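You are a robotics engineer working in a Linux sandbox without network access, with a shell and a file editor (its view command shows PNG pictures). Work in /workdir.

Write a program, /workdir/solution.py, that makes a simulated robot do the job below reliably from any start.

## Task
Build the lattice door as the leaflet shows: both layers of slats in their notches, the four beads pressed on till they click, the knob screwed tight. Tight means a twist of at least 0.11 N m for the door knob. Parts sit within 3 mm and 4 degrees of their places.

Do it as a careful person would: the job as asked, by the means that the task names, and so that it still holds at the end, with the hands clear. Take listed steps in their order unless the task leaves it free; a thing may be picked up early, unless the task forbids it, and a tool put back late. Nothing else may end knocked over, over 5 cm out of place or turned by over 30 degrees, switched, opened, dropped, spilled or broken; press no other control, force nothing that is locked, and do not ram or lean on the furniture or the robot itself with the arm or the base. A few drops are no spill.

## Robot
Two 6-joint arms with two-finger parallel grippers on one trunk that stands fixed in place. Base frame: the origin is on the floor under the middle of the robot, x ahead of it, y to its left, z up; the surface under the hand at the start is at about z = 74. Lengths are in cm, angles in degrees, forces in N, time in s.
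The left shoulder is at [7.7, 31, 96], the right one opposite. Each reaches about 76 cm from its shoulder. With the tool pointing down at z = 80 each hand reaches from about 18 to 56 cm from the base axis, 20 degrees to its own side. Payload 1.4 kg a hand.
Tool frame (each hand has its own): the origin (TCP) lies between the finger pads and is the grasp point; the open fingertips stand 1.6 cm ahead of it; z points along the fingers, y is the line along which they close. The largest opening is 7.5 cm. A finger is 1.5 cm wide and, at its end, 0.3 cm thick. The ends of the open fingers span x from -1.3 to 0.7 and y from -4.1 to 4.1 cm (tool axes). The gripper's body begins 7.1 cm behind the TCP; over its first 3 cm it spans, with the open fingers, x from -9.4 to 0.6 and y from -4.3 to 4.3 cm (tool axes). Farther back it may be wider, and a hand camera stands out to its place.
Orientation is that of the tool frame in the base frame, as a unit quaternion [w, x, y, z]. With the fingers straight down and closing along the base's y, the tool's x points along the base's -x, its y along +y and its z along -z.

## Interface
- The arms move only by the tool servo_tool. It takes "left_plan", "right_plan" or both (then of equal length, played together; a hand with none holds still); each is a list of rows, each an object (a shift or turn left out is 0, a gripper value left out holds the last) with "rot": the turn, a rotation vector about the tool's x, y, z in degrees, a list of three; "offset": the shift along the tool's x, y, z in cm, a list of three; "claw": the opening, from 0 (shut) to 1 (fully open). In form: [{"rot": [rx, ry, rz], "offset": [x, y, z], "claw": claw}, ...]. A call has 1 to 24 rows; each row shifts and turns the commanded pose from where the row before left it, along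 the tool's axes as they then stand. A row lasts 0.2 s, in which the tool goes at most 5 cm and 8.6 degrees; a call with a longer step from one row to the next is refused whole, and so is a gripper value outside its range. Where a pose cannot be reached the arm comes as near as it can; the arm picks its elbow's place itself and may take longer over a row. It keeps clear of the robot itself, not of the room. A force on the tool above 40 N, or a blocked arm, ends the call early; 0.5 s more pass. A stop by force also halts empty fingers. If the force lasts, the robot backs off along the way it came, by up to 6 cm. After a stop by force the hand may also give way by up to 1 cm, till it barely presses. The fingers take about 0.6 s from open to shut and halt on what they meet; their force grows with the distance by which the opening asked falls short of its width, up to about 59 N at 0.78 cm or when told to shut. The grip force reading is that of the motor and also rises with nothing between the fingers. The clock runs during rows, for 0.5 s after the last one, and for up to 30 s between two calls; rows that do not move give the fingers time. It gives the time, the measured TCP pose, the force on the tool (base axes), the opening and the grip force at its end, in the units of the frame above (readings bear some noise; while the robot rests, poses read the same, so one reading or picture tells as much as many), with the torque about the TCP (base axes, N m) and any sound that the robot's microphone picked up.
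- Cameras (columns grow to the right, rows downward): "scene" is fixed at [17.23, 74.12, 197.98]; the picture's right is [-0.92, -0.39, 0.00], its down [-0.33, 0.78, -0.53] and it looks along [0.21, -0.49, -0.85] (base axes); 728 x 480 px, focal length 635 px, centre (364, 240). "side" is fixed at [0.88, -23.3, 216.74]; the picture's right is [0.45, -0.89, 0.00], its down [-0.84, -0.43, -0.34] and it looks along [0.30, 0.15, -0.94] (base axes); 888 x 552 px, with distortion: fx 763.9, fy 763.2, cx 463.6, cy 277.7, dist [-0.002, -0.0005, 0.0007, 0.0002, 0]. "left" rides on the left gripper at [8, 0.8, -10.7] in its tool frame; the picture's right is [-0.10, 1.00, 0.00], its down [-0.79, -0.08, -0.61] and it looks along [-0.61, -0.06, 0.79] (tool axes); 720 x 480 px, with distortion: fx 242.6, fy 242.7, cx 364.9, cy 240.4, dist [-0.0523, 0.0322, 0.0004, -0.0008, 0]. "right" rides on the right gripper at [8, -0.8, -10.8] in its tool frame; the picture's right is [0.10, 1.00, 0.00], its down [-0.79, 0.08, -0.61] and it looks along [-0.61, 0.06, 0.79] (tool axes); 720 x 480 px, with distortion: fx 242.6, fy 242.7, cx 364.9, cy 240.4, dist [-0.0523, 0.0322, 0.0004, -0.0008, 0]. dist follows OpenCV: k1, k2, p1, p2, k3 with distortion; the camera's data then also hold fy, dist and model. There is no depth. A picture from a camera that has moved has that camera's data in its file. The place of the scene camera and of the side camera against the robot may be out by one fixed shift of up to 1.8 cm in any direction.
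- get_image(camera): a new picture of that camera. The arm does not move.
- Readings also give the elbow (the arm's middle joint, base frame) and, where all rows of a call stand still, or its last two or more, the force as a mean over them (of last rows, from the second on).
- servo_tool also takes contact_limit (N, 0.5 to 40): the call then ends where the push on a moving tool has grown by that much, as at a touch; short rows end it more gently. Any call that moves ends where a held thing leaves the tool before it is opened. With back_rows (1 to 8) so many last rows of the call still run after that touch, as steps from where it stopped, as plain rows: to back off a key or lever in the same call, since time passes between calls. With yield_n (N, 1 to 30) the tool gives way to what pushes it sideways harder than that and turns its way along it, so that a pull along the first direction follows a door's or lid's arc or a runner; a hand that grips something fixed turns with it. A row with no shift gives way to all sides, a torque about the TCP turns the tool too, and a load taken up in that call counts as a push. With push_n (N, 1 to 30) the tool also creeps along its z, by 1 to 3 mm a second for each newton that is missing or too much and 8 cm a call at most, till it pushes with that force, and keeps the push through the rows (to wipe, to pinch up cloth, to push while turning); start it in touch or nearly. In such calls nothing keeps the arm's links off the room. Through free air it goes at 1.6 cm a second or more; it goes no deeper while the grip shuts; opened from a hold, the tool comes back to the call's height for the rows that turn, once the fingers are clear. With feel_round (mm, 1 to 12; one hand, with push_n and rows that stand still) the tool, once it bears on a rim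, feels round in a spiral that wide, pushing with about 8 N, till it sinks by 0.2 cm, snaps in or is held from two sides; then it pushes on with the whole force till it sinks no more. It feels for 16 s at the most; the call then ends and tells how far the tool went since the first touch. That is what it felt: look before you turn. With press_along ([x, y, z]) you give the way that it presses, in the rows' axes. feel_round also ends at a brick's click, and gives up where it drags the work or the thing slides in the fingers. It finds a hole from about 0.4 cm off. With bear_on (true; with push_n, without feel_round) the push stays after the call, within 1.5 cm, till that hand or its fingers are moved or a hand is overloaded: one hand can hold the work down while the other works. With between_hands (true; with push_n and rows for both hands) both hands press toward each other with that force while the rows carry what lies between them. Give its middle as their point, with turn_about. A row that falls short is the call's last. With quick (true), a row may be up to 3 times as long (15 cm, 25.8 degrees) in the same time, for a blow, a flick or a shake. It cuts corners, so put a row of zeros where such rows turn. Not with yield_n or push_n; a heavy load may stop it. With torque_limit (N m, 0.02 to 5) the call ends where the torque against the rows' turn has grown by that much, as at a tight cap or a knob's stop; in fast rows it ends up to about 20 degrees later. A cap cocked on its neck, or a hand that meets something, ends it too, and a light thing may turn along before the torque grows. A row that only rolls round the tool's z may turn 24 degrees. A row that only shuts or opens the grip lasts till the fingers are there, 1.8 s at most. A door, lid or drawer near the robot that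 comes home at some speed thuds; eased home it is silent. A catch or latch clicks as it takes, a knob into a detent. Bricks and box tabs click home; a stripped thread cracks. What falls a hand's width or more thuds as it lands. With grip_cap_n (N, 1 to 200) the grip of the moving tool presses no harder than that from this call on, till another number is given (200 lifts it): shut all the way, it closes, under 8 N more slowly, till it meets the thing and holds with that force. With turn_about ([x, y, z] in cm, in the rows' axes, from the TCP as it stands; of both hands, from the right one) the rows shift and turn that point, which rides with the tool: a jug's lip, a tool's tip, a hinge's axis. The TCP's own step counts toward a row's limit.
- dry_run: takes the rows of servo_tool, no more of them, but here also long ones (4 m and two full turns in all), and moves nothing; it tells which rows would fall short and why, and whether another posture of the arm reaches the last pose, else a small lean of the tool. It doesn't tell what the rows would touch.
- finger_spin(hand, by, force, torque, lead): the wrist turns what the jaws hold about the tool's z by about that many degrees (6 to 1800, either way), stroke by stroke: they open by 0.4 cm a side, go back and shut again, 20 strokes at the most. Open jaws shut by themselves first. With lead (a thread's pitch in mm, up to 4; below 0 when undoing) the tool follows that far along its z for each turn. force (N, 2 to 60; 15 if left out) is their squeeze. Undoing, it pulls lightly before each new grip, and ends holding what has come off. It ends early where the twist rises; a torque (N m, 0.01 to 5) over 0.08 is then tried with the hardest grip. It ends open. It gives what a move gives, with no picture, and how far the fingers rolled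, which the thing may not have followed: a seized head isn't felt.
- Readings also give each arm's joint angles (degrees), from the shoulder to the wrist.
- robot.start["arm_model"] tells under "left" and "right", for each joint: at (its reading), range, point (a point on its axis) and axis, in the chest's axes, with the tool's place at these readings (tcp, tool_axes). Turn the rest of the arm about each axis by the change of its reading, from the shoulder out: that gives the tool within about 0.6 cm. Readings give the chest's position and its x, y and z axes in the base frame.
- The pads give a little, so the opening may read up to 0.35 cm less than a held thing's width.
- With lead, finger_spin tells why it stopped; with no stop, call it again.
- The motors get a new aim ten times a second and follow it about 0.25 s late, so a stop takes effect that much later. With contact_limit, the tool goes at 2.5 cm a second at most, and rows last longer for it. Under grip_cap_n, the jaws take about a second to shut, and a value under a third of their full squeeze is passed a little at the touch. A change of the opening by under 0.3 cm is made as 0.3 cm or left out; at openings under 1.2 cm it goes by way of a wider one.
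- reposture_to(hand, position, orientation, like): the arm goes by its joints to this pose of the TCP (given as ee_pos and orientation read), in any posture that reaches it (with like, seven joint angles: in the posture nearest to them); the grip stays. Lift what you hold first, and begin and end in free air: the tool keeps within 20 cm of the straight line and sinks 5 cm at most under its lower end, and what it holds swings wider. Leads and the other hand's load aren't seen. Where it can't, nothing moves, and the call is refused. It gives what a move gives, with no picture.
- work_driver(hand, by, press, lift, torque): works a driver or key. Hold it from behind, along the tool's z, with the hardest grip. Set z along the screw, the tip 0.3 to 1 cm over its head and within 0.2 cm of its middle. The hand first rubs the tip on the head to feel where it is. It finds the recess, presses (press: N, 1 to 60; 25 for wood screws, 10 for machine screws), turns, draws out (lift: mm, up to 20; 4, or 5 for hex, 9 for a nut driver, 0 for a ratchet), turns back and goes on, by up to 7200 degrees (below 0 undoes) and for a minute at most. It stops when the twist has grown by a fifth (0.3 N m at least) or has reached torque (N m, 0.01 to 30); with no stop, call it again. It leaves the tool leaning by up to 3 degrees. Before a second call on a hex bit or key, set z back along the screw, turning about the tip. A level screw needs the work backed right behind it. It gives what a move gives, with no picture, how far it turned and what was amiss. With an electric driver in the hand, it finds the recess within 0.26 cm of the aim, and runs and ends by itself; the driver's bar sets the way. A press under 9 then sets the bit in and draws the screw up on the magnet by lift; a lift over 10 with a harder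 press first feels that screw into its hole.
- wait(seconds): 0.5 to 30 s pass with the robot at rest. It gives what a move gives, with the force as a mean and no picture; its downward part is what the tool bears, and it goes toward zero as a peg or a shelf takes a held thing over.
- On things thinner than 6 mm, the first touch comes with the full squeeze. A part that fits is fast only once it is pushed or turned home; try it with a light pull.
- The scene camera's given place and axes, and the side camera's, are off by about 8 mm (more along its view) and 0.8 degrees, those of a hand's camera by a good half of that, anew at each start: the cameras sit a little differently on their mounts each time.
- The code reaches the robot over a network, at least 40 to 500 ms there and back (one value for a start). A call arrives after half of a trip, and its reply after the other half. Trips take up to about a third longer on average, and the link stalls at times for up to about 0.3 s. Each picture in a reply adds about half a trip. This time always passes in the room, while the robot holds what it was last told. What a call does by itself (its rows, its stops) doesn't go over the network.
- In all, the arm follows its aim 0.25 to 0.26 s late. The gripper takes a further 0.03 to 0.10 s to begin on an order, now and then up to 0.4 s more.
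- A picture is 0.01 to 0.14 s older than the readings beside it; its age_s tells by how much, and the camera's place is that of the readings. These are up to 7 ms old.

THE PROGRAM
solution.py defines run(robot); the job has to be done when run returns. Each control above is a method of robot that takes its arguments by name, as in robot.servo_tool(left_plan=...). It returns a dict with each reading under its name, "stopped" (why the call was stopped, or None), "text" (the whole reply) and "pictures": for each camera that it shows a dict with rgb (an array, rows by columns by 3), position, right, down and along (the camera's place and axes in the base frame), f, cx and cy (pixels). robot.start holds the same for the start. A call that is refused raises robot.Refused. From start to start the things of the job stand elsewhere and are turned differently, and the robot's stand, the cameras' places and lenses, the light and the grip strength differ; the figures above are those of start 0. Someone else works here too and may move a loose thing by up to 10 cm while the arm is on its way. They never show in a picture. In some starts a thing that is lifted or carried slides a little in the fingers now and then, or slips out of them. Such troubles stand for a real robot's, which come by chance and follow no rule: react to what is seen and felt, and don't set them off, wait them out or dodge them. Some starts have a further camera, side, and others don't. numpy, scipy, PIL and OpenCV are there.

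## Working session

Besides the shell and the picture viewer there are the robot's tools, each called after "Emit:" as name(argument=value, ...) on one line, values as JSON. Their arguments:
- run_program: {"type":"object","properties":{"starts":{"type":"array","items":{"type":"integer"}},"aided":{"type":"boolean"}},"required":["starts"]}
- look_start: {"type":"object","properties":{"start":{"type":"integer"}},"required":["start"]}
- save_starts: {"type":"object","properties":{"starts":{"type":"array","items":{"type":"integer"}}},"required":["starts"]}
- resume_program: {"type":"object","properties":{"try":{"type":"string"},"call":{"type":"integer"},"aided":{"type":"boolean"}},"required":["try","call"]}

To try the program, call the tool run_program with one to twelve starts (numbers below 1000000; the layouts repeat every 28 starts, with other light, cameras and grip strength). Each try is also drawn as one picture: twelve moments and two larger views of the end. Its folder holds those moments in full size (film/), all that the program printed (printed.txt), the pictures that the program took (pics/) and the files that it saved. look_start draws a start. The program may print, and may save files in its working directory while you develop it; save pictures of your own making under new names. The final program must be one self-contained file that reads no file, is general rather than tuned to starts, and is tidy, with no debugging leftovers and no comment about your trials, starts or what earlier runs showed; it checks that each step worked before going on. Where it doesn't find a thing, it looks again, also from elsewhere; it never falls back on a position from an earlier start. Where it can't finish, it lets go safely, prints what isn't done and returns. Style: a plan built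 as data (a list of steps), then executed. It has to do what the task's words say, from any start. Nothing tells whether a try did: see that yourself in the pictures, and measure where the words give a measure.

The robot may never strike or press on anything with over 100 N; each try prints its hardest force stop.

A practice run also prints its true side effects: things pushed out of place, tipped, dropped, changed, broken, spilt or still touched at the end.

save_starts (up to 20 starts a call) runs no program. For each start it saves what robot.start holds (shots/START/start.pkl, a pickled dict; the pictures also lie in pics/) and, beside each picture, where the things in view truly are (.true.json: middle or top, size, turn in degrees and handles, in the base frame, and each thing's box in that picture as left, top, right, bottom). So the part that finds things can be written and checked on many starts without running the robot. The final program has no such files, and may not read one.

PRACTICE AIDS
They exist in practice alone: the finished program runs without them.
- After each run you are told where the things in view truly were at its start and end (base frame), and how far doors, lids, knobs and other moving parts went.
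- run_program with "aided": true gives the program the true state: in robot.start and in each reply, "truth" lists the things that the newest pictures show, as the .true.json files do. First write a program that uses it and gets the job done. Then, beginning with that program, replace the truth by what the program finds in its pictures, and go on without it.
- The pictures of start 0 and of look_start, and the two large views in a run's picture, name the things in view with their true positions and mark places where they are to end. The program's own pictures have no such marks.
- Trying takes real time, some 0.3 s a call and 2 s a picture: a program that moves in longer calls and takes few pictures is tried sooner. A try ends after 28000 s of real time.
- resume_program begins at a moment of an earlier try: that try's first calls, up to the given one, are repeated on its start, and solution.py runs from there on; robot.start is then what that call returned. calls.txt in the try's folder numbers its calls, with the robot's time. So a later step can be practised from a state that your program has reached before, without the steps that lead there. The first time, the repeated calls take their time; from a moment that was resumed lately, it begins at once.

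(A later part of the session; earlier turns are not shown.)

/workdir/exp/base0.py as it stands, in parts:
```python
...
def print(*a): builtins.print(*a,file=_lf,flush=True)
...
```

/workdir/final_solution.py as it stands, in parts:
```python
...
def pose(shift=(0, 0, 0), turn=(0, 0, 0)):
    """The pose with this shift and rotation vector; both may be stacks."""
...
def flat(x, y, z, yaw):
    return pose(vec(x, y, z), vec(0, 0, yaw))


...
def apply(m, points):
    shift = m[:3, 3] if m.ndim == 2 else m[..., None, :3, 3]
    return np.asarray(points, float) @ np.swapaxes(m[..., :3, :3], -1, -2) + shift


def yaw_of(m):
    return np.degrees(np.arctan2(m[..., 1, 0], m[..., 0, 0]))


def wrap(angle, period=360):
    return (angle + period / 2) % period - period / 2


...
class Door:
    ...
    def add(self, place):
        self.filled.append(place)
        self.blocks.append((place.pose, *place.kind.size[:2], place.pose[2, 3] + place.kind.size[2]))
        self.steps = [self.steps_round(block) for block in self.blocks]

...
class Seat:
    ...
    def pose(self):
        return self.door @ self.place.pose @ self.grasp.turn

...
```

Emit:
run_program(starts=[360,361,362,363,364,365,366,367,368,369,370,371])

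```text
start 360: the program ran to its end; ended at 1589 s after 824 calls; force stops 0; side effects: none; picture: runs/058_start360/film.png
truly, at the start (base frame, cm): door frame middle [51.7, 0.9, 75.8], turned -90.0 degrees; long slat middle [50.7, 19.5, 74.4], turned 4.0 degrees; medium slat middle [50.7, 24.4, 74.4], turned -1.0 degrees; medium slat middle [54.7, 29.7, 74.4], turned 1.0 degrees; short slat middle [45.4, 41.7, 74.4], turned 85.0 degrees; short slat middle [70.0, 37.7, 74.4], turned -152.0 degrees; long slat middle [52.9, -19.1, 74.4], turned 3.0 degrees; medium slat middle [49.5, -23.5, 74.4], turned 0.0 degrees; medium slat middle [47.1, -29.0, 74.4], turned -2.0 degrees; short slat middle [44.8, -36.1, 74.4], turned 161.0 degrees; short slat middle [66.5, -33.0, 74.4], turned 59.0 degrees; long bead middle [34.0, 37.9, 74.5], turned -82.0 degrees; short bead middle [60.2, 52.6, 74.5], turned -141.0 degrees; long bead middle [55.2, -42.7, 74.5], turned 5.0 degrees; short bead middle [59.5, -54.1, 74.5], turned -96.0 degrees; door knob middle [53.3, 33.9, 75.2], turned -172.0 degrees
truly, at the end (base frame, cm): door frame middle [43.6, 0.5, 75.8], turned -90.0 degrees; long slat middle [43.6, 0.8, 75.2], turned -45.0 degrees; medium slat middle [46.4, 3.6, 75.2], turned -45.0 degrees; medium slat middle [40.8, 3.6, 76.1], turned 44.0 degrees; short slat middle [49.3, 6.4, 75.2], turned -45.0 degrees; short slat middle [37.9, 6.5, 76.1], turned -135.0 degrees; long slat middle [43.6, 0.8, 76.1], turned 45.0 degrees; medium slat middle [46.4, -2.1, 76.1], turned 45.0 degrees; medium slat middle [40.7, -2.0, 75.2], turned -45.0 degrees; short slat middle [37.9, -4.9, 75.2], turned 135.0 degrees; short slat middle [49.2, -4.9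, 76.1], turned 45.0 degrees; long bead middle [33.6, 0.8, 77.1], turned 90.0 degrees; short bead middle [43.5, -9.2, 77.1], turned -90.0 degrees; long bead middle [53.6, 0.7, 77.1], turned 90.0 degrees; short bead middle [43.7, 10.8, 77.1], turned -90.0 degrees; door knob middle [43.7, 13.6, 78.3], turned 38.0 degrees
The lattice door is built.

start 361: the program ran to its end; ended at 1471 s after 844 calls; force stops 0; side effects: none; picture: runs/058_start361/film.png
truly, at the start (base frame, cm): door frame middle [56.5, 6.1, 75.8], turned -94.0 degrees; long slat middle [55.4, 24.8, 74.4], turned -2.0 degrees; medium slat middle [52.1, 29.1, 74.4], turned -2.0 degrees; medium slat middle [52.3, 34.1, 74.4], turned -1.0 degrees; short slat middle [48.9, 39.7, 74.4], turned 5.0 degrees; short slat middle [67.6, 41.9, 74.4], turned -90.0 degrees; long slat middle [50.8, -13.5, 74.4], turned 5.0 degrees; medium slat middle [52.2, -18.6, 74.4], turned -1.0 degrees; medium slat middle [50.0, -23.1, 74.4], turned 2.0 degrees; short slat middle [37.3, 5.7, 74.4], turned -101.0 degrees; short slat middle [69.0, -17.4, 74.4], turned -84.0 degrees; long bead middle [49.8, 45.8, 74.5], turned -171.0 degrees; short bead middle [56.4, 61.3, 74.5], turned 75.0 degrees; long bead middle [46.6, -39.8, 74.5], turned 94.0 degrees; short bead middle [61.2, -39.6, 74.5], turned -134.0 degrees; door knob middle [34.1, 33.3, 75.2], turned 136.0 degrees
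truly, at the end (base frame, cm): door frame middle [44.6, 6.4, 75.8], turned -93.0 degrees; long slat middle [44.5, 6.7, 75.2], turned -48.0 degrees; medium slat middle [47.5, 9.4, 75.2], turned -48.0 degrees; medium slat middle [41.6, 4.0, 75.2], turned -48.0 degrees; short slat middle [38.6, 1.3, 75.2], turned -49.0 degrees; short slat middle [39.2, 12.6, 76.1], turned 42.0 degrees; long slat middle [44.5, 6.7, 76.1], turned 42.0 degrees; medium slat middle [47.2, 3.7, 76.1], turned 42.0 degrees; medium slat middle [41.9, 9.7, 76.1], turned 42.0 degrees; short slat middle [50.5, 12.1, 75.2], turned -48.0 degrees; short slat middle [49.9, 0.7, 76.1], turned -138.0 degrees; long bead middle [54.6, 6.1, 77.1], turned 87.0 degrees; short bead middle [45.1, 16.7, 77.1], turned 87.0 degrees; long bead middle [34.6, 7.3, 77.1], turned -93.0 degrees; short bead middle [44.0, -3.3, 77.1], turned -93.0 degrees; door knob middle [45.3, 19.5, 78.3], turned 35.0 degrees
lay one lower short slat: the short slat has slid in the fingers
The lattice door is built.

start 362: the program ran to its end; ended at 1634 s after 846 calls; force stops 0; side effects: none; picture: runs/058_start362/film.png
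truly, at the start (base frame, cm): door frame middle [56.5, -5.2, 75.8], turned -15.0 degrees; long slat middle [53.0, 14.5, 74.4], turned 0.0 degrees; medium slat middle [51.4, 18.5, 74.4], turned -2.0 degrees; medium slat middle [52.9, 24.0, 74.4], turned 3.0 degrees; short slat middle [49.2, 41.3, 74.4], turned -8.0 degrees; short slat middle [70.0, 25.0, 74.4], turned -129.0 degrees; long slat middle [53.0, -24.5, 74.4], turned 0.0 degrees; medium slat middle [50.7, -28.5, 74.4], turned 177.0 degrees; medium slat middle [72.4, -34.4, 74.4], turned 158.0 degrees; short slat middle [41.4, -55.0, 74.4], turned 113.0 degrees; short slat middle [70.5, -52.2, 74.4], turned 105.0 degrees; long bead middle [56.6, 34.5, 74.5], turned 4.0 degrees; short bead middle [64.7, 47.9, 74.5], turned 101.0 degrees; long bead middle [48.9, -41.3, 74.5], turned 4.0 degrees; short bead middle [55.4, -57.2, 74.5], turned 180.0 degrees; door knob middle [35.9, 49.4, 75.2], turned -171.0 degrees
truly, at the end (base frame, cm): door frame middle [44.7, -1.9, 75.8], turned -18.0 degrees; long slat middle [44.4, -1.7, 76.1], turned -62.0 degrees; medium slat middle [42.5, 1.8, 75.2], turned 27.0 degrees; medium slat middle [40.8, -3.6, 76.1], turned -63.0 degrees; short slat middle [40.7, 5.4, 75.2], turned 27.0 degrees; short slat middle [51.5, 2.0, 76.1], turned 117.0 degrees; long slat middle [44.4, -1.7, 75.2], turned 28.0 degrees; medium slat middle [46.2, -5.3, 75.2], turned -152.0 degrees; medium slat middle [47.9, 0.1, 76.1], turned 117.0 degrees; short slat middle [48.0, -8.9, 75.2], turned -153.0 degrees; short slat middle [37.3, -5.5, 76.1], turned -62.0 degrees; long bead middle [47.4, 7.8, 77.1], turned -18.0 degrees; short bead middle [34.9, 1.3, 77.1], turned -18.0 degrees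; long bead middle [41.4, -11.3, 77.1], turned -17.0 degrees; short bead middle [53.9, -4.8, 77.1], turned -18.0 degrees; door knob middle [32.2, 2.1, 78.3], turned -6.0 degrees
lay one upper medium slat: stopped in row 6 (left hand): the held thing left the tool; the commanded pose is now the measured one
The lattice door is built.

start 363: the program ran to its end; ended at 1345 s after 792 calls; force stops 0; side effects: none; picture: runs/058_start363/film.png
truly, at the start (base frame, cm): door frame middle [36.2, -3.2, 75.8], turned -180.0 degrees; long slat middle [47.7, 14.6, 74.4], turned -1.0 degrees; medium slat middle [41.0, 19.0, 74.4], turned 0.0 degrees; medium slat middle [24.2, 34.7, 74.4], turned -95.0 degrees; short slat middle [47.5, 49.3, 74.4], turned 62.0 degrees; short slat middle [42.1, 26.3, 74.4], turned 161.0 degrees; long slat middle [40.6, -24.5, 74.4], turned 1.0 degrees; medium slat middle [43.8, -28.8, 74.4], turned 2.0 degrees; medium slat middle [45.1, -33.5, 74.4], turned -3.0 degrees; short slat middle [35.5, -42.6, 74.4], turned -139.0 degrees; short slat middle [48.2, -57.5, 74.4], turned -149.0 degrees; long bead middle [50.3, 34.1, 74.5], turned -179.0 degrees; short bead middle [48.0, 38.2, 74.5], turned -90.0 degrees; long bead middle [62.7, -27.0, 74.5], turned 93.0 degrees; short bead middle [54.1, -44.5, 74.5], turned -71.0 degrees; door knob middle [29.8, 26.2, 75.2], turned -42.0 degrees
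truly, at the end (base frame, cm): door frame middle [39.1, -20.5, 75.8], turned 180.0 degrees; long slat middle [39.5, -20.5, 76.1], turned -45.0 degrees; medium slat middle [42.3, -17.6, 76.1], turned -45.0 degrees; medium slat middle [36.7, -17.6, 75.2], turned -135.0 degrees; short slat middle [45.1, -14.8, 76.1], turned -45.0 degrees; short slat middle [33.9, -14.8, 75.2], turned -135.0 degrees; long slat middle [39.4, -20.5, 75.2], turned 45.0 degrees; medium slat middle [36.6, -23.3, 76.1], turned -45.0 degrees; medium slat middle [42.3, -23.3, 75.2], turned 45.0 degrees; short slat middle [33.8, -26.1, 76.1], turned 135.0 degrees; short slat middle [45.1, -26.1, 75.2], turned -135.0 degrees; long bead middle [39.4, -30.5, 77.1], turned 180.0 degrees; short bead middle [29.5, -20.5, 77.1], turned 180.0 degrees; long bead middle [39.5, -10.5, 77.1], turned 180.0 degrees; short bead middle [49.5, -20.6, 77.1], turned 0.0 degrees; door knob middle [52.3, -20.6, 78.3], turned 37.0 degrees
lay one lower short slat: the fingers missed the short slat
The lattice door is built.

start 364: the program ran to its end; ended at 1748 s after 912 calls; force stops 1, the hardest at 40 N; side effects: none; picture: runs/058_start364/film.png
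truly, at the start (base frame, cm): door frame middle [55.7, -5.8, 75.8], turned -94.0 degrees; long slat middle [52.1, 13.9, 74.4], turned 4.0 degrees; medium slat middle [46.2, 19.7, 74.4], turned -3.0 degrees; medium slat middle [54.2, 26.1, 74.4], turned 1.0 degrees; short slat middle [38.6, 36.2, 74.4], turned 56.0 degrees; short slat middle [77.7, 22.3, 74.4], turned -75.0 degrees; long slat middle [55.8, -25.9, 74.4], turned -2.0 degrees; medium slat middle [56.7, -32.9, 74.4], turned 6.0 degrees; medium slat middle [33.5, -17.5, 74.4], turned 82.0 degrees; short slat middle [42.7, -38.3, 74.4], turned -175.0 degrees; short slat middle [62.7, -38.4, 74.4], turned 6.0 degrees; long bead middle [60.0, 48.4, 74.5], turned -10.0 degrees; short bead middle [53.7, 31.4, 74.5], turned 88.0 degrees; long bead middle [53.0, -43.0, 74.5], turned 0.0 degrees; short bead middle [44.6, -52.4, 74.5], turned -54.0 degrees; door knob middle [36.7, 0.8, 75.2], turned -67.0 degrees
truly, at the end (base frame, cm): door frame middle [44.8, -4.4, 75.8], turned -96.0 degrees; long slat middle [44.8, -4.1, 75.2], turned -51.0 degrees; medium slat middle [41.8, -6.7, 75.2], turned -51.0 degrees; medium slat middle [47.9, -1.5, 75.2], turned -51.0 degrees; short slat middle [51.0, 1.0, 75.2], turned -51.0 degrees; short slat middle [39.7, 2.1, 76.1], turned 39.0 degrees; long slat middle [44.8, -4.1, 76.1], turned 40.0 degrees; medium slat middle [47.4, -7.2, 76.1], turned 39.0 degrees; medium slat middle [42.2, -1.0, 76.1], turned -140.0 degrees; short slat middle [38.6, -9.2, 75.2], turned 129.0 degrees; short slat middle [49.9, -10.3, 76.1], turned 40.0 degrees; long bead middle [34.9, -3.2, 77.1], turned -95.0 degrees; short bead middle [45.8, 5.8, 77.1], turned 84.0 degrees; long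 bead middle [54.8, -5.1, 77.1], turned 84.0 degrees; short bead middle [43.9, -14.1, 77.1], turned -96.0 degrees; door knob middle [46.1, 8.6, 78.3], turned 35.0 degrees
lay one upper short slat: stopped in row 15 (left hand): the force on the tool passed its limit at 40 N (the readings are from after the stop); the commanded pose is now the measured one
The lattice door is built.

start 365: the program ran to its end; ended at 1658 s after 772 calls; force stops 0; side effects: none; picture: runs/058_start365/film.png
truly, at the start (base frame, cm): door frame middle [52.2, 2.6, 75.8], turned -89.0 degrees; long slat middle [48.0, 19.5, 74.4], turned 0.0 degrees; medium slat middle [49.0, 23.9, 74.4], turned 4.0 degrees; medium slat middle [48.7, 28.6, 74.4], turned -3.0 degrees; short slat middle [35.0, 36.6, 74.4], turned 89.0 degrees; short slat middle [66.7, 33.4, 74.4], turned -9.0 degrees; long slat middle [46.8, -17.9, 74.4], turned -14.0 degrees; medium slat middle [32.6, 0.6, 74.4], turned -86.0 degrees; medium slat middle [49.0, -27.1, 74.4], turned 12.0 degrees; short slat middle [36.5, -33.2, 74.4], turned 3.0 degrees; short slat middle [56.2, -33.4, 74.4], turned -1.0 degrees; long bead middle [51.0, 38.8, 74.5], turned 3.0 degrees; short bead middle [49.7, 51.7, 74.5], turned 53.0 degrees; long bead middle [48.0, -38.0, 74.5], turned 0.0 degrees; short bead middle [42.6, -45.2, 74.5], turned 94.0 degrees; door knob middle [36.6, 47.4, 75.2], turned -115.0 degrees
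truly, at the end (base frame, cm): door frame middle [42.7, 1.8, 75.8], turned -88.0 degrees; long slat middle [42.7, 2.1, 76.1], turned 47.0 degrees; medium slat middle [39.7, 4.9, 76.1], turned 47.0 degrees; medium slat middle [45.4, 5.1, 75.2], turned -43.0 degrees; short slat middle [48.2, 8.0, 75.2], turned -43.0 degrees; short slat middle [36.8, 7.6, 76.1], turned 47.0 degrees; long slat middle [42.6, 2.1, 75.2], turned -43.0 degrees; medium slat middle [45.6, -0.6, 76.1], turned -133.0 degrees; medium slat middle [39.9, -0.8, 75.2], turned -43.0 degrees; short slat middle [37.2, -3.7, 75.2], turned -43.0 degrees; short slat middle [48.5, -3.4, 76.1], turned 47.0 degrees; long bead middle [52.7, 2.4, 77.1], turned -88.0 degrees; short bead middle [42.4, 12.1, 77.1], turned 92.0 degrees; long bead middle [32.7, 1.8, 77.1], turned 92.0 degrees; short bead middle [43.0, -7.9, 77.1], turned 92.0 degrees; door knob middle [42.3, 14.9, 78.3], turned -158.0 degrees
lay one lower long slat: the fingers do not come down beside the long slat
lay one lower short slat: the short slat has slid in the fingers
The lattice door is built.

start 366: the program ran to its end; ended at 1773 s after 774 calls; force stops 0; side effects: none; picture: runs/058_start366/film.png
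truly, at the start (base frame, cm): door frame middle [51.7, 1.9, 75.8], turned 91.0 degrees; long slat middle [36.3, 32.4, 74.4], turned 82.0 degrees; medium slat middle [52.3, 20.9, 74.4], turned 3.0 degrees; medium slat middle [66.4, 25.4, 74.4], turned 179.0 degrees; short slat middle [48.6, 56.3, 74.4], turned -149.0 degrees; short slat middle [49.8, 31.9, 74.4], turned -15.0 degrees; long slat middle [51.8, -17.2, 74.4], turned 2.0 degrees; medium slat middle [46.7, -23.4, 74.4], turned 3.0 degrees; medium slat middle [56.0, -28.6, 74.4], turned 0.0 degrees; short slat middle [54.6, -33.3, 74.4], turned 1.0 degrees; short slat middle [44.6, -45.4, 74.4], turned -152.0 degrees; long bead middle [53.2, 37.3, 74.5], turned 1.0 degrees; short bead middle [62.5, 42.9, 74.5], turned -84.0 degrees; long bead middle [56.4, -37.5, 74.5], turned 0.0 degrees; short bead middle [63.4, -47.9, 74.5], turned -50.0 degrees; door knob middle [43.8, 43.2, 75.2], turned 126.0 degrees
truly, at the end (base frame, cm): door frame middle [44.0, 1.4, 75.8], turned 92.0 degrees; long slat middle [43.9, 1.1, 75.2], turned -43.0 degrees; medium slat middle [46.7, 4.0, 75.2], turned -43.0 degrees; medium slat middle [41.0, 3.8, 76.1], turned -133.0 degrees; short slat middle [49.5, 6.9, 75.2], turned 137.0 degrees; short slat middle [38.1, 6.5, 76.1], turned 47.0 degrees; long slat middle [44.0, 1.0, 76.1], turned 47.0 degrees; medium slat middle [41.3, -1.9, 75.2], turned -43.0 degrees; medium slat middle [46.9, -1.7, 76.1], turned 47.0 degrees; short slat middle [49.8, -4.4, 76.1], turned 47.0 degrees; short slat middle [38.5, -4.7, 75.2], turned 137.0 degrees; long bead middle [54.0, 1.4, 77.1], turned -88.0 degrees; short bead middle [43.7, 11.1, 77.1], turned -88.0 degrees; long bead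 middle [34.0, 0.7, 77.1], turned 92.0 degrees; short bead middle [44.4, -8.9, 77.1], turned -88.0 degrees; door knob middle [44.4, -11.7, 78.3], turned -113.0 degrees
press on one short bead: the short bead has slid in the fingers
The lattice door is built.

start 367: the program ran to its end; ended at 1358 s after 750 calls; force stops 0; side effects: none; picture: runs/058_start367/film.png
truly, at the start (base frame, cm): door frame middle [45.2, 2.6, 75.8], turned 3.0 degrees; long slat middle [42.2, 23.0, 74.4], turned -6.0 degrees; medium slat middle [37.7, 29.6, 74.4], turned 2.0 degrees; medium slat middle [44.6, 34.6, 74.4], turned -3.0 degrees; short slat middle [39.3, 55.2, 74.4], turned 73.0 degrees; short slat middle [59.6, 39.6, 74.4], turned -72.0 degrees; long slat middle [48.4, -21.7, 74.4], turned 10.0 degrees; medium slat middle [32.9, -30.3, 74.4], turned -170.0 degrees; medium slat middle [24.8, 4.5, 74.4], turned 102.0 degrees; short slat middle [25.8, -15.2, 74.4], turned -84.0 degrees; short slat middle [59.8, -30.1, 74.4], turned -24.0 degrees; long bead middle [36.1, 45.3, 74.5], turned -1.0 degrees; short bead middle [55.5, 51.3, 74.5], turned 101.0 degrees; long bead middle [43.3, -48.5, 74.5], turned -5.0 degrees; short bead middle [47.6, -38.1, 74.5], turned -78.0 degrees; door knob middle [27.8, 39.0, 75.2], turned 53.0 degrees
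truly, at the end (base frame, cm): door frame middle [42.0, 1.9, 75.8], turned 4.0 degrees; long slat middle [41.6, 1.9, 76.1], turned -41.0 degrees; medium slat middle [38.6, 4.5, 75.2], turned 49.0 degrees; medium slat middle [44.2, 5.0, 76.1], turned -41.0 degrees; short slat middle [35.5, 7.1, 75.2], turned 49.0 degrees; short slat middle [46.8, 8.0, 76.1], turned -41.0 degrees; long slat middle [41.6, 1.9, 75.2], turned 49.0 degrees; medium slat middle [39.0, -1.1, 76.1], turned 139.0 degrees; medium slat middle [44.7, -0.7, 75.2], turned 49.0 degrees; short slat middle [36.4, -4.1, 76.1], turned 139.0 degrees; short slat middle [47.7, -3.3, 75.2], turned 50.0 degrees; long bead middle [40.9, 11.9, 77.1], turned 4.0 degrees; short bead middle [51.6, 2.7, 77.1], turned 4.0 degrees; long bead middle [42.4, -8.0, 77.1], turned 4.0 degrees; short bead middle [31.7, 1.2, 77.1], turned 4.0 degrees; door knob middle [28.9, 0.9, 78.3], turned -16.0 degrees
The lattice door is built.

start 368: the program ran to its end; ended at 1152 s after 671 calls; force stops 0; side effects: none; picture: runs/058_start368/film.png
truly, at the start (base frame, cm): door frame middle [47.3, 0.1, 75.8], turned -85.0 degrees; long slat middle [42.5, 18.3, 74.4], turned 0.0 degrees; medium slat middle [41.8, 23.5, 74.4], turned 2.0 degrees; medium slat middle [49.6, 32.7, 74.4], turned 0.0 degrees; short slat middle [25.5, 30.9, 74.4], turned -100.0 degrees; short slat middle [46.2, 52.3, 74.4], turned -166.0 degrees; long slat middle [43.3, -19.5, 74.4], turned -5.0 degrees; medium slat middle [54.3, -26.9, 74.4], turned -3.0 degrees; medium slat middle [24.2, -26.7, 74.4], turned 89.0 degrees; short slat middle [34.3, -30.2, 74.4], turned 17.0 degrees; short slat middle [62.0, -37.0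, 74.4], turned -163.0 degrees; long bead middle [32.9, 44.6, 74.5], turned -86.0 degrees; short bead middle [52.2, 42.7, 74.5], turned -85.0 degrees; long bead middle [49.1, -52.9, 74.5], turned -30.0 degrees; short bead middle [39.4, -38.5, 74.5], turned -97.0 degrees; door knob middle [61.5, 20.9, 75.2], turned -38.0 degrees
truly, at the end (base frame, cm): door frame middle [41.8, -0.7, 75.8], turned -84.0 degrees; long slat middle [41.7, -0.3, 75.2], turned -39.0 degrees; medium slat middle [39.3, -3.4, 75.2], turned -39.0 degrees; medium slat middle [44.3, 2.8, 75.2], turned -39.0 degrees; short slat middle [35.5, 4.7, 76.1], turned -129.0 degrees; short slat middle [46.8, 5.9, 75.2], turned 141.0 degrees; long slat middle [41.7, -0.3, 76.1], turned 51.0 degrees; medium slat middle [38.6, 2.2, 76.1], turned 51.0 degrees; medium slat middle [44.8, -2.8, 76.1], turned -129.0 degrees; short slat middle [36.7, -6.5, 75.2], turned -39.0 degrees; short slat middle [48.0, -5.4, 76.1], turned -129.0 degrees; long bead middle [51.7, 0.7, 77.1], turned 96.0 degrees; short bead middle [40.7, 9.6, 77.1], turned -84.0 degrees; long bead middle [31.8, -1.4, 77.1], turned 96.0 degrees; short bead middle [42.9, -10.3, 77.1], turned -84.0 degrees; door knob middle [40.4, 12.4, 78.3], turned -64.0 degrees
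The lattice door is built.

start 369: the program ran to its end; ended at 1758 s after 961 calls; force stops 0; side effects: none; picture: runs/058_start369/film.png
truly, at the start (base frame, cm): door frame middle [50.8, -16.0, 75.8], turned -84.0 degrees; long slat middle [47.3, 4.7, 74.4], turned -5.0 degrees; medium slat middle [56.6, 9.8, 74.4], turned -2.0 degrees; medium slat middle [47.2, 13.8, 74.4], turned 1.0 degrees; short slat middle [34.7, 23.5, 74.4], turned -149.0 degrees; short slat middle [57.0, 18.6, 74.4], turned 1.0 degrees; long slat middle [47.6, -35.3, 74.4], turned 0.0 degrees; medium slat middle [46.0, -39.0, 74.4], turned 0.0 degrees; medium slat middle [51.4, -42.6, 74.4], turned 2.0 degrees; short slat middle [39.3, -47.9, 74.4], turned 9.0 degrees; short slat middle [53.9, -47.1, 74.4], turned -5.0 degrees; long bead middle [53.6, 41.5, 74.5], turned -2.0 degrees; short bead middle [63.1, 29.2, 74.5], turned 131.0 degrees; long bead middle [49.8, -53.5, 74.5], turned 3.0 degrees; short bead middle [60.2, -61.5, 74.5], turned -111.0 degrees; door knob middle [32.0, 35.6, 75.2], turned 7.0 degrees
truly, at the end (base frame, cm): door frame middle [42.2, -15.9, 75.8], turned -84.0 degrees; long slat middle [42.2, -15.6, 76.1], turned 51.0 degrees; medium slat middle [39.7, -18.8, 75.2], turned -39.0 degrees; medium slat middle [44.7, -12.5, 75.2], turned -39.0 degrees; short slat middle [35.9, -10.6, 76.1], turned -129.0 degrees; short slat middle [47.2, -9.4, 75.2], turned -39.0 degrees; long slat middle [42.1, -15.6, 75.2], turned -39.0 degrees; medium slat middle [39.0, -13.1, 76.1], turned 51.0 degrees; medium slat middle [45.3, -18.1, 76.1], turned 51.0 degrees; short slat middle [37.2, -21.9, 75.2], turned -39.0 degrees; short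 slat middle [48.3, -20.6, 76.1], turned 51.0 degrees; long bead middle [32.2, -16.7, 77.1], turned -84.0 degrees; short bead middle [41.1, -5.7, 77.1], turned 96.0 degrees; long bead middle [52.1, -14.5, 77.1], turned 96.0 degrees; short bead middle [43.3, -25.5, 77.1], turned -84.0 degrees; door knob middle [40.8, -2.9, 78.3], turned -41.0 degrees
lay one upper long slat: the upper long slat does not lie in its notches
lay one upper medium slat: stopped in row 6 (right hand): the held thing left the tool; the commanded pose is now the measured one
press on one long bead: stopped in row 6 (left hand): the held thing left the tool; the commanded pose is now the measured one
press on one short bead: the short bead does not click
The lattice door is built.

start 370: the program ran to its end; ended at 1564 s after 781 calls; force stops 0; side effects: none; picture: runs/058_start370/film.png
truly, at the start (base frame, cm): door frame middle [54.1, -10.5, 75.8], turned -90.0 degrees; long slat middle [37.1, 40.9, 74.4], turned 87.0 degrees; medium slat middle [73.4, 20.4, 74.4], turned 97.0 degrees; medium slat middle [44.1, 18.3, 74.4], turned -1.0 degrees; short slat middle [47.8, 42.8, 74.4], turned 27.0 degrees; short slat middle [63.4, 23.6, 74.4], turned -7.0 degrees; long slat middle [57.1, -29.3, 74.4], turned 0.0 degrees; medium slat middle [50.5, -33.7, 74.4], turned -4.0 degrees; medium slat middle [55.0, -40.4, 74.4], turned -2.0 degrees; short slat middle [34.1, -25.3, 74.4], turned 79.0 degrees; short slat middle [53.7, -49.6, 74.4], turned 63.0 degrees; long bead middle [53.0, 28.0, 74.5], turned 0.0 degrees; short bead middle [63.4, 34.6, 74.5], turned -85.0 degrees; long bead middle [40.1, -55.1, 74.5], turned 61.0 degrees; short bead middle [67.6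, -55.0, 74.5], turned -117.0 degrees; door knob middle [46.2, 9.8, 75.2], turned 100.0 degrees
truly, at the end (base frame, cm): door frame middle [43.9, -10.0, 75.8], turned -91.0 degrees; long slat middle [43.9, -9.7, 75.2], turned -46.0 degrees; medium slat middle [41.1, -6.8, 76.1], turned -136.0 degrees; medium slat middle [46.8, -6.9, 75.2], turned -46.0 degrees; short slat middle [38.4, -3.9, 76.1], turned -137.0 degrees; short slat middle [49.7, -4.1, 75.2], turned -46.0 degrees; long slat middle [43.9, -9.7, 76.1], turned 43.0 degrees; medium slat middle [41.0, -12.4, 75.2], turned -46.0 degrees; medium slat middle [46.6, -12.5, 76.1], turned 44.0 degrees; short slat middle [38.1, -15.2, 75.2], turned -46.0 degrees; short slat middle [49.4, -15.4, 76.1], turned -136.0 degrees; long bead middle [33.9, -9.5, 77.1], turned -91.0 degrees; short bead middle [44.1, 0.3, 77.1], turned -91.0 degrees; long bead middle [53.9, -9.9, 77.1], turned -91.0 degrees; short bead middle [43.7, -19.7, 77.1], turned -91.0 degrees; door knob middle [44.2, 3.1, 78.3], turned -49.0 degrees
press on one long bead: stopped in row 6 (right hand): the held thing left the tool; the commanded pose is now the measured one
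The lattice door is built.

start 371: the program ran to its end; ended at 1202 s after 683 calls; force stops 0; side effects: none; picture: runs/058_start371/film.png
truly, at the start (base frame, cm): door frame middle [52.3, -6.2, 75.8], turned -91.0 degrees; long slat middle [44.4, 12.7, 74.4], turned 0.0 degrees; medium slat middle [42.3, 39.0, 74.4], turned -8.0 degrees; medium slat middle [48.9, 22.8, 74.4], turned -10.0 degrees; short slat middle [32.4, 26.4, 74.4], turned 105.0 degrees; short slat middle [46.9, 32.2, 74.4], turned -166.0 degrees; long slat middle [47.1, -24.5, 74.4], turned -1.0 degrees; medium slat middle [46.0, -29.0, 74.4], turned 0.0 degrees; medium slat middle [48.8, -33.1, 74.4], turned 4.0 degrees; short slat middle [38.6, -37.7, 74.4], turned -3.0 degrees; short slat middle [29.6, -27.2, 74.4], turned 92.0 degrees; long bead middle [73.7, 24.8, 74.5], turned 170.0 degrees; short bead middle [48.5, 48.1, 74.5], turned -119.0 degrees; long bead middle [53.0, -44.5, 74.5], turned 179.0 degrees; short bead middle [55.3, -55.3, 74.5], turned -56.0 degrees; door knob middle [33.1, 49.9, 75.2], turned -42.0 degrees
truly, at the end (base frame, cm): door frame middle [42.9, -5.4, 75.8], turned -92.0 degrees; long slat middle [42.9, -5.1, 75.2], turned -47.0 degrees; medium slat middle [40.1, -2.1, 76.1], turned 43.0 degrees; medium slat middle [45.9, -2.4, 75.2], turned -48.0 degrees; short slat middle [37.4, 0.8, 76.1], turned -137.0 degrees; short slat middle [48.8, 0.4, 75.2], turned 133.0 degrees; long slat middle [42.9, -5.1, 76.1], turned 43.0 degrees; medium slat middle [39.9, -7.8, 75.2], turned -47.0 degrees; medium slat middle [45.6, -8.0, 76.1], turned 43.0 degrees; short slat middle [37.0, -10.5, 75.2], turned -47.0 degrees;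 short slat middle [48.3, -11.0, 76.1], turned 43.0 degrees; long bead middle [52.9, -5.5, 77.1], turned 88.0 degrees; short bead middle [43.3, 4.9, 77.1], turned -92.0 degrees; long bead middle [32.9, -4.6, 77.1], turned -92.0 degrees; short bead middle [42.5, -15.0, 77.1], turned -92.0 degrees; door knob middle [43.4, 7.7, 78.3], turned 14.0 degrees
The lattice door is built.
```

```bash
cd /workdir; ls runs/058_start364; grep -n -i "force on the tool" -B6 -A4 runs/058_start364/calls.txt | cut -c1-420 | head -40; tail -22 runs/058_start364/calls.txt | cut -c1-260
```

```text
calls.txt
film
film.png
pics
printed.txt
solution.py
891 1712.4 s servo_tool
892 1713.7 s servo_tool
893 1715.5 s servo_tool
894 1717.2 s servo_tool
895 1718.9 s servo_tool
896 1720.1 s servo_tool
897 1723.4 s servo_tool
898 1724.7 s servo_tool
899 1726.5 s servo_tool
900 1728.2 s servo_tool
901 1729.9 s servo_tool
902 1731.0 s servo_tool
903 1734.5 s servo_tool
904 1735.8 s servo_tool
905 1737.6 s servo_tool
906 1738.9 s servo_tool
907 1740.3 s servo_tool
908 1741.2 s servo_tool
909 1742.3 s servo_tool
910 1743.3 s servo_tool
911 1744.4 s servo_tool
912 1748.4 s servo_tool
```

View /workdir/runs/058_start364/film.png

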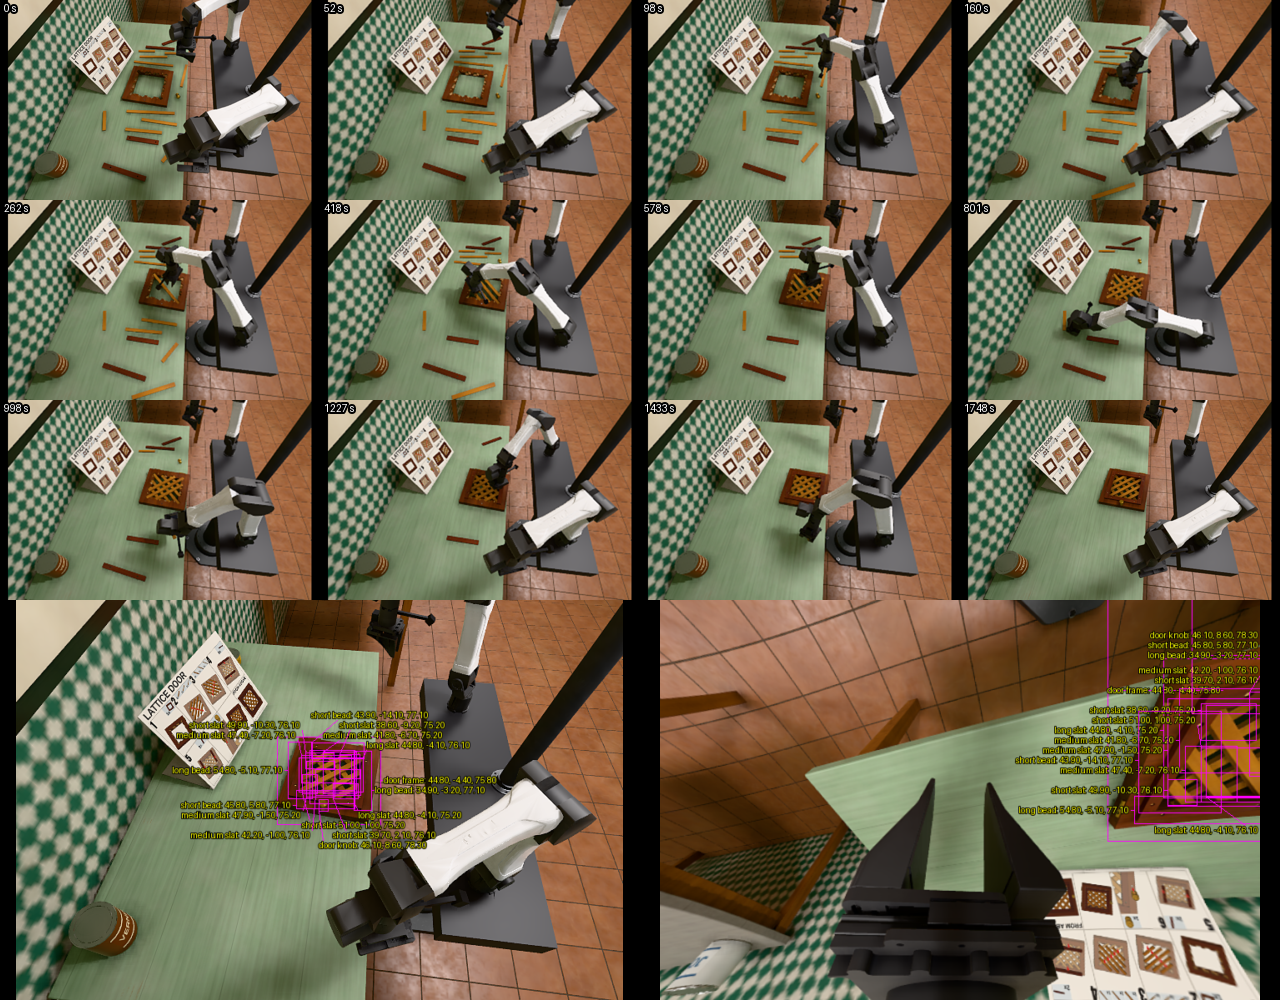

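```bash
cd /workdir; cat > exp/end058.txt <<'E'
360 F 43.6 0.5 75.8 -90; L 43.6 0.8 75.2 -45; M 46.4 3.6 75.2 -45; M 40.8 3.6 76.1 44; S 49.3 6.4 75.2 -45; S 37.9 6.5 76.1 -135; L 43.6 0.8 76.1 45; M 46.4 -2.1 76.1 45; M 40.7 -2.0 75.2 -45; S 37.9 -4.9 75.2 135; S 49.2 -4.9 76.1 45; B 33.6 0.8 77.1 90; b 43.5 -9.2 77.1 -90; B 53.6 0.7 77.1 90; b 43.7 10.8 77.1 -90; K 43.7 13.6 78.3 38
361 F 44.6 6.4 75.8 -93; L 44.5 6.7 75.2 -48; M 47.5 9.4 75.2 -48; M 41.6 4.0 75.2 -48; S 38.6 1.3 75.2 -49; S 39.2 12.6 76.1 42; L 44.5 6.7 76.1 42; M 47.2 3.7 76.1 42; M 41.9 9.7 76.1 42; S 50.5 12.1 75.2 -48; S 49.9 0.7 76.1 -138; B 54.6 6.1 77.1 87; b 45.1 16.7 77.1 87; B 34.6 7.3 77.1 -93; b 44.0 -3.3 77.1 -93; K 45.3 19.5 78.3 35
362 F 44.7 -1.9 75.8 -18; L 44.4 -1.7 76.1 -62; M 42.5 1.8 75.2 27; M 40.8 -3.6 76.1 -63; S 40.7 5.4 75.2 27; S 51.5 2.0 76.1 117; L 44.4 -1.7 75.2 28; M 46.2 -5.3 75.2 -152; M 47.9 0.1 76.1 117; S 48.0 -8.9 75.2 -153; S 37.3 -5.5 76.1 -62; B 47.4 7.8 77.1 -18; b 34.9 1.3 77.1 -18; B 41.4 -11.3 77.1 -17; b 53.9 -4.8 77.1 -18; K 32.2 2.1 78.3 -6
363 F 39.1 -20.5 75.8 180; L 39.5 -20.5 76.1 -45; M 42.3 -17.6 76.1 -45; M 36.7 -17.6 75.2 -135; S 45.1 -14.8 76.1 -45; S 33.9 -14.8 75.2 -135; L 39.4 -20.5 75.2 45; M 36.6 -23.3 76.1 -45; M 42.3 -23.3 75.2 45; S 33.8 -26.1 76.1 135; S 45.1 -26.1 75.2 -135; B 39.4 -30.5 77.1 180; b 29.5 -20.5 77.1 180; B 39.5 -10.5 77.1 180; b 49.5 -20.6 77.1 0; K 52.3 -20.6 78.3 37
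364 F 44.8 -4.4 75.8 -96; L 44.8 -4.1 75.2 -51; M 41.8 -6.7 75.2 -51; M 47.9 -1.5 75.2 -51; S 51.0 1.0 75.2 -51; S 39.7 2.1 76.1 39; L 44.8 -4.1 76.1 40; M 47.4 -7.2 76.1 39; M 42.2 -1.0 76.1 -140; S 38.6 -9.2 75.2 129; S 49.9 -10.3 76.1 40; B 34.9 -3.2 77.1 -95; b 45.8 5.8 77.1 84; B 54.8 -5.1 77.1 84; b 43.9 -14.1 77.1 -96; K 46.1 8.6 78.3 35
365 F 42.7 1.8 75.8 -88; L 42.7 2.1 76.1 47; M 39.7 4.9 76.1 47; M 45.4 5.1 75.2 -43; S 48.2 8.0 75.2 -43; S 36.8 7.6 76.1 47; L 42.6 2.1 75.2 -43; M 45.6 -0.6 76.1 -133; M 39.9 -0.8 75.2 -43; S 37.2 -3.7 75.2 -43; S 48.5 -3.4 76.1 47; B 52.7 2.4 77.1 -88; b 42.4 12.1 77.1 92; B 32.7 1.8 77.1 92; b 43.0 -7.9 77.1 92; K 42.3 14.9 78.3 -158
366 F 44.0 1.4 75.8 92; L 43.9 1.1 75.2 -43; M 46.7 4.0 75.2 -43; M 41.0 3.8 76.1 -133; S 49.5 6.9 75.2 137; S 38.1 6.5 76.1 47; L 44.0 1.0 76.1 47; M 41.3 -1.9 75.2 -43; M 46.9 -1.7 76.1 47; S 49.8 -4.4 76.1 47; S 38.5 -4.7 75.2 137; B 54.0 1.4 77.1 -88; b 43.7 11.1 77.1 -88; B 34.0 0.7 77.1 92; b 44.4 -8.9 77.1 -88; K 44.4 -11.7 78.3 -113
367 F 42.0 1.9 75.8 4; L 41.6 1.9 76.1 -41; M 38.6 4.5 75.2 49; M 44.2 5.0 76.1 -41; S 35.5 7.1 75.2 49; S 46.8 8.0 76.1 -41; L 41.6 1.9 75.2 49; M 39.0 -1.1 76.1 139; M 44.7 -0.7 75.2 49; S 36.4 -4.1 76.1 139; S 47.7 -3.3 75.2 50; B 40.9 11.9 77.1 4; b 51.6 2.7 77.1 4; B 42.4 -8.0 77.1 4; b 31.7 1.2 77.1 4; K 28.9 0.9 78.3 -16
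368 F 41.8 -0.7 75.8 -84; L 41.7 -0.3 75.2 -39; M 39.3 -3.4 75.2 -39; M 44.3 2.8 75.2 -39; S 35.5 4.7 76.1 -129; S 46.8 5.9 75.2 141; L 41.7 -0.3 76.1 51; M 38.6 2.2 76.1 51; M 44.8 -2.8 76.1 -129; S 36.7 -6.5 75.2 -39; S 48.0 -5.4 76.1 -129; B 51.7 0.7 77.1 96; b 40.7 9.6 77.1 -84; B 31.8 -1.4 77.1 96; b 42.9 -10.3 77.1 -84; K 40.4 12.4 78.3 -64
369 F 42.2 -15.9 75.8 -84; L 42.2 -15.6 76.1 51; M 39.7 -18.8 75.2 -39; M 44.7 -12.5 75.2 -39; S 35.9 -10.6 76.1 -129; S 47.2 -9.4 75.2 -39; L 42.1 -15.6 75.2 -39; M 39.0 -13.1 76.1 51; M 45.3 -18.1 76.1 51; S 37.2 -21.9 75.2 -39; S 48.3 -20.6 76.1 51; B 32.2 -16.7 77.1 -84; b 41.1 -5.7 77.1 96; B 52.1 -14.5 77.1 96; b 43.3 -25.5 77.1 -84; K 40.8 -2.9 78.3 -41
370 F 43.9 -10.0 75.8 -91; L 43.9 -9.7 75.2 -46; M 41.1 -6.8 76.1 -136; M 46.8 -6.9 75.2 -46; S 38.4 -3.9 76.1 -137; S 49.7 -4.1 75.2 -46; L 43.9 -9.7 76.1 43; M 41.0 -12.4 75.2 -46; M 46.6 -12.5 76.1 44; S 38.1 -15.2 75.2 -46; S 49.4 -15.4 76.1 -136; B 33.9 -9.5 77.1 -91; b 44.1 0.3 77.1 -91; B 53.9 -9.9 77.1 -91; b 43.7 -19.7 77.1 -91; K 44.2 3.1 78.3 -49
371 F 42.9 -5.4 75.8 -92; L 42.9 -5.1 75.2 -47; M 40.1 -2.1 76.1 43; M 45.9 -2.4 75.2 -48; S 37.4 0.8 76.1 -137; S 48.8 0.4 75.2 133; L 42.9 -5.1 76.1 43; M 39.9 -7.8 75.2 -47; M 45.6 -8.0 76.1 43; S 37.0 -10.5 75.2 -47; S 48.3 -11.0 76.1 43; B 52.9 -5.5 77.1 88; b 43.3 4.9 77.1 -92; B 32.9 -4.6 77.1 -92; b 42.5 -15.0 77.1 -92; K 43.4 7.7 78.3 14
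E
cat > exp/endcheck.py <<'E'
import sys;sys.path.insert(0,'/workdir')
import numpy as np,final_solution as S
K={'L':'long slat','M':'medium slat','S':'short slat','B':'long bead','b':'short bead','K':'knob'}
for l in open(sys.argv[1]):
    n,rest=l.split(' ',1);it=[(p.split()[0],*map(float,p.split()[1:])) for p in rest.split(';')]
    _,x,y,z,yaw=it[0];door=S.flat(x,y,74,yaw)@S.pose((-0.33,0,0))
    worst=[0,0];used=set()
    for k,x,y,z,a in it[1:]:
        opts=[]
        for i,p in enumerate(S.PLACES):
            if p.kind.name==K[k]:
                w=door@p.pose;c=S.apply(w,(0,0,p.kind.size[2]/2))
                da=0 if k=='K' else abs(S.wrap(a-S.yaw_of(w),90 if k=='b' else 180))
                opts.append((np.linalg.norm(c-(x,y,z)),da,i))
        d,da,i=min(opts);used.add(i);worst=[max(worst[0],d),max(worst[1],da)]
    print(n,'places filled',len(used),'worst %.1f mm %.0f deg'%(10*worst[0],worst[1]))
E
python3 exp/endcheck.py exp/end058.txt; cmp solution.py final_solution.py && cmp solution.py runs/058_start360/solution.py && echo same
```

```text
360 places filled 15 worst 1.3 mm 1 deg
361 places filled 15 worst 1.3 mm 1 deg
362 places filled 15 worst 1.7 mm 1 deg
363 places filled 15 worst 1.4 mm 0 deg
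364 places filled 15 worst 1.7 mm 1 deg
365 places filled 15 worst 1.1 mm 0 deg
366 places filled 15 worst 1.3 mm 0 deg
367 places filled 15 worst 1.5 mm 1 deg
368 places filled 15 worst 1.3 mm 0 deg
369 places filled 15 worst 1.4 mm 0 deg
370 places filled 15 worst 1.1 mm 1 deg
371 places filled 15 worst 1.2 mm 1 deg
same
```

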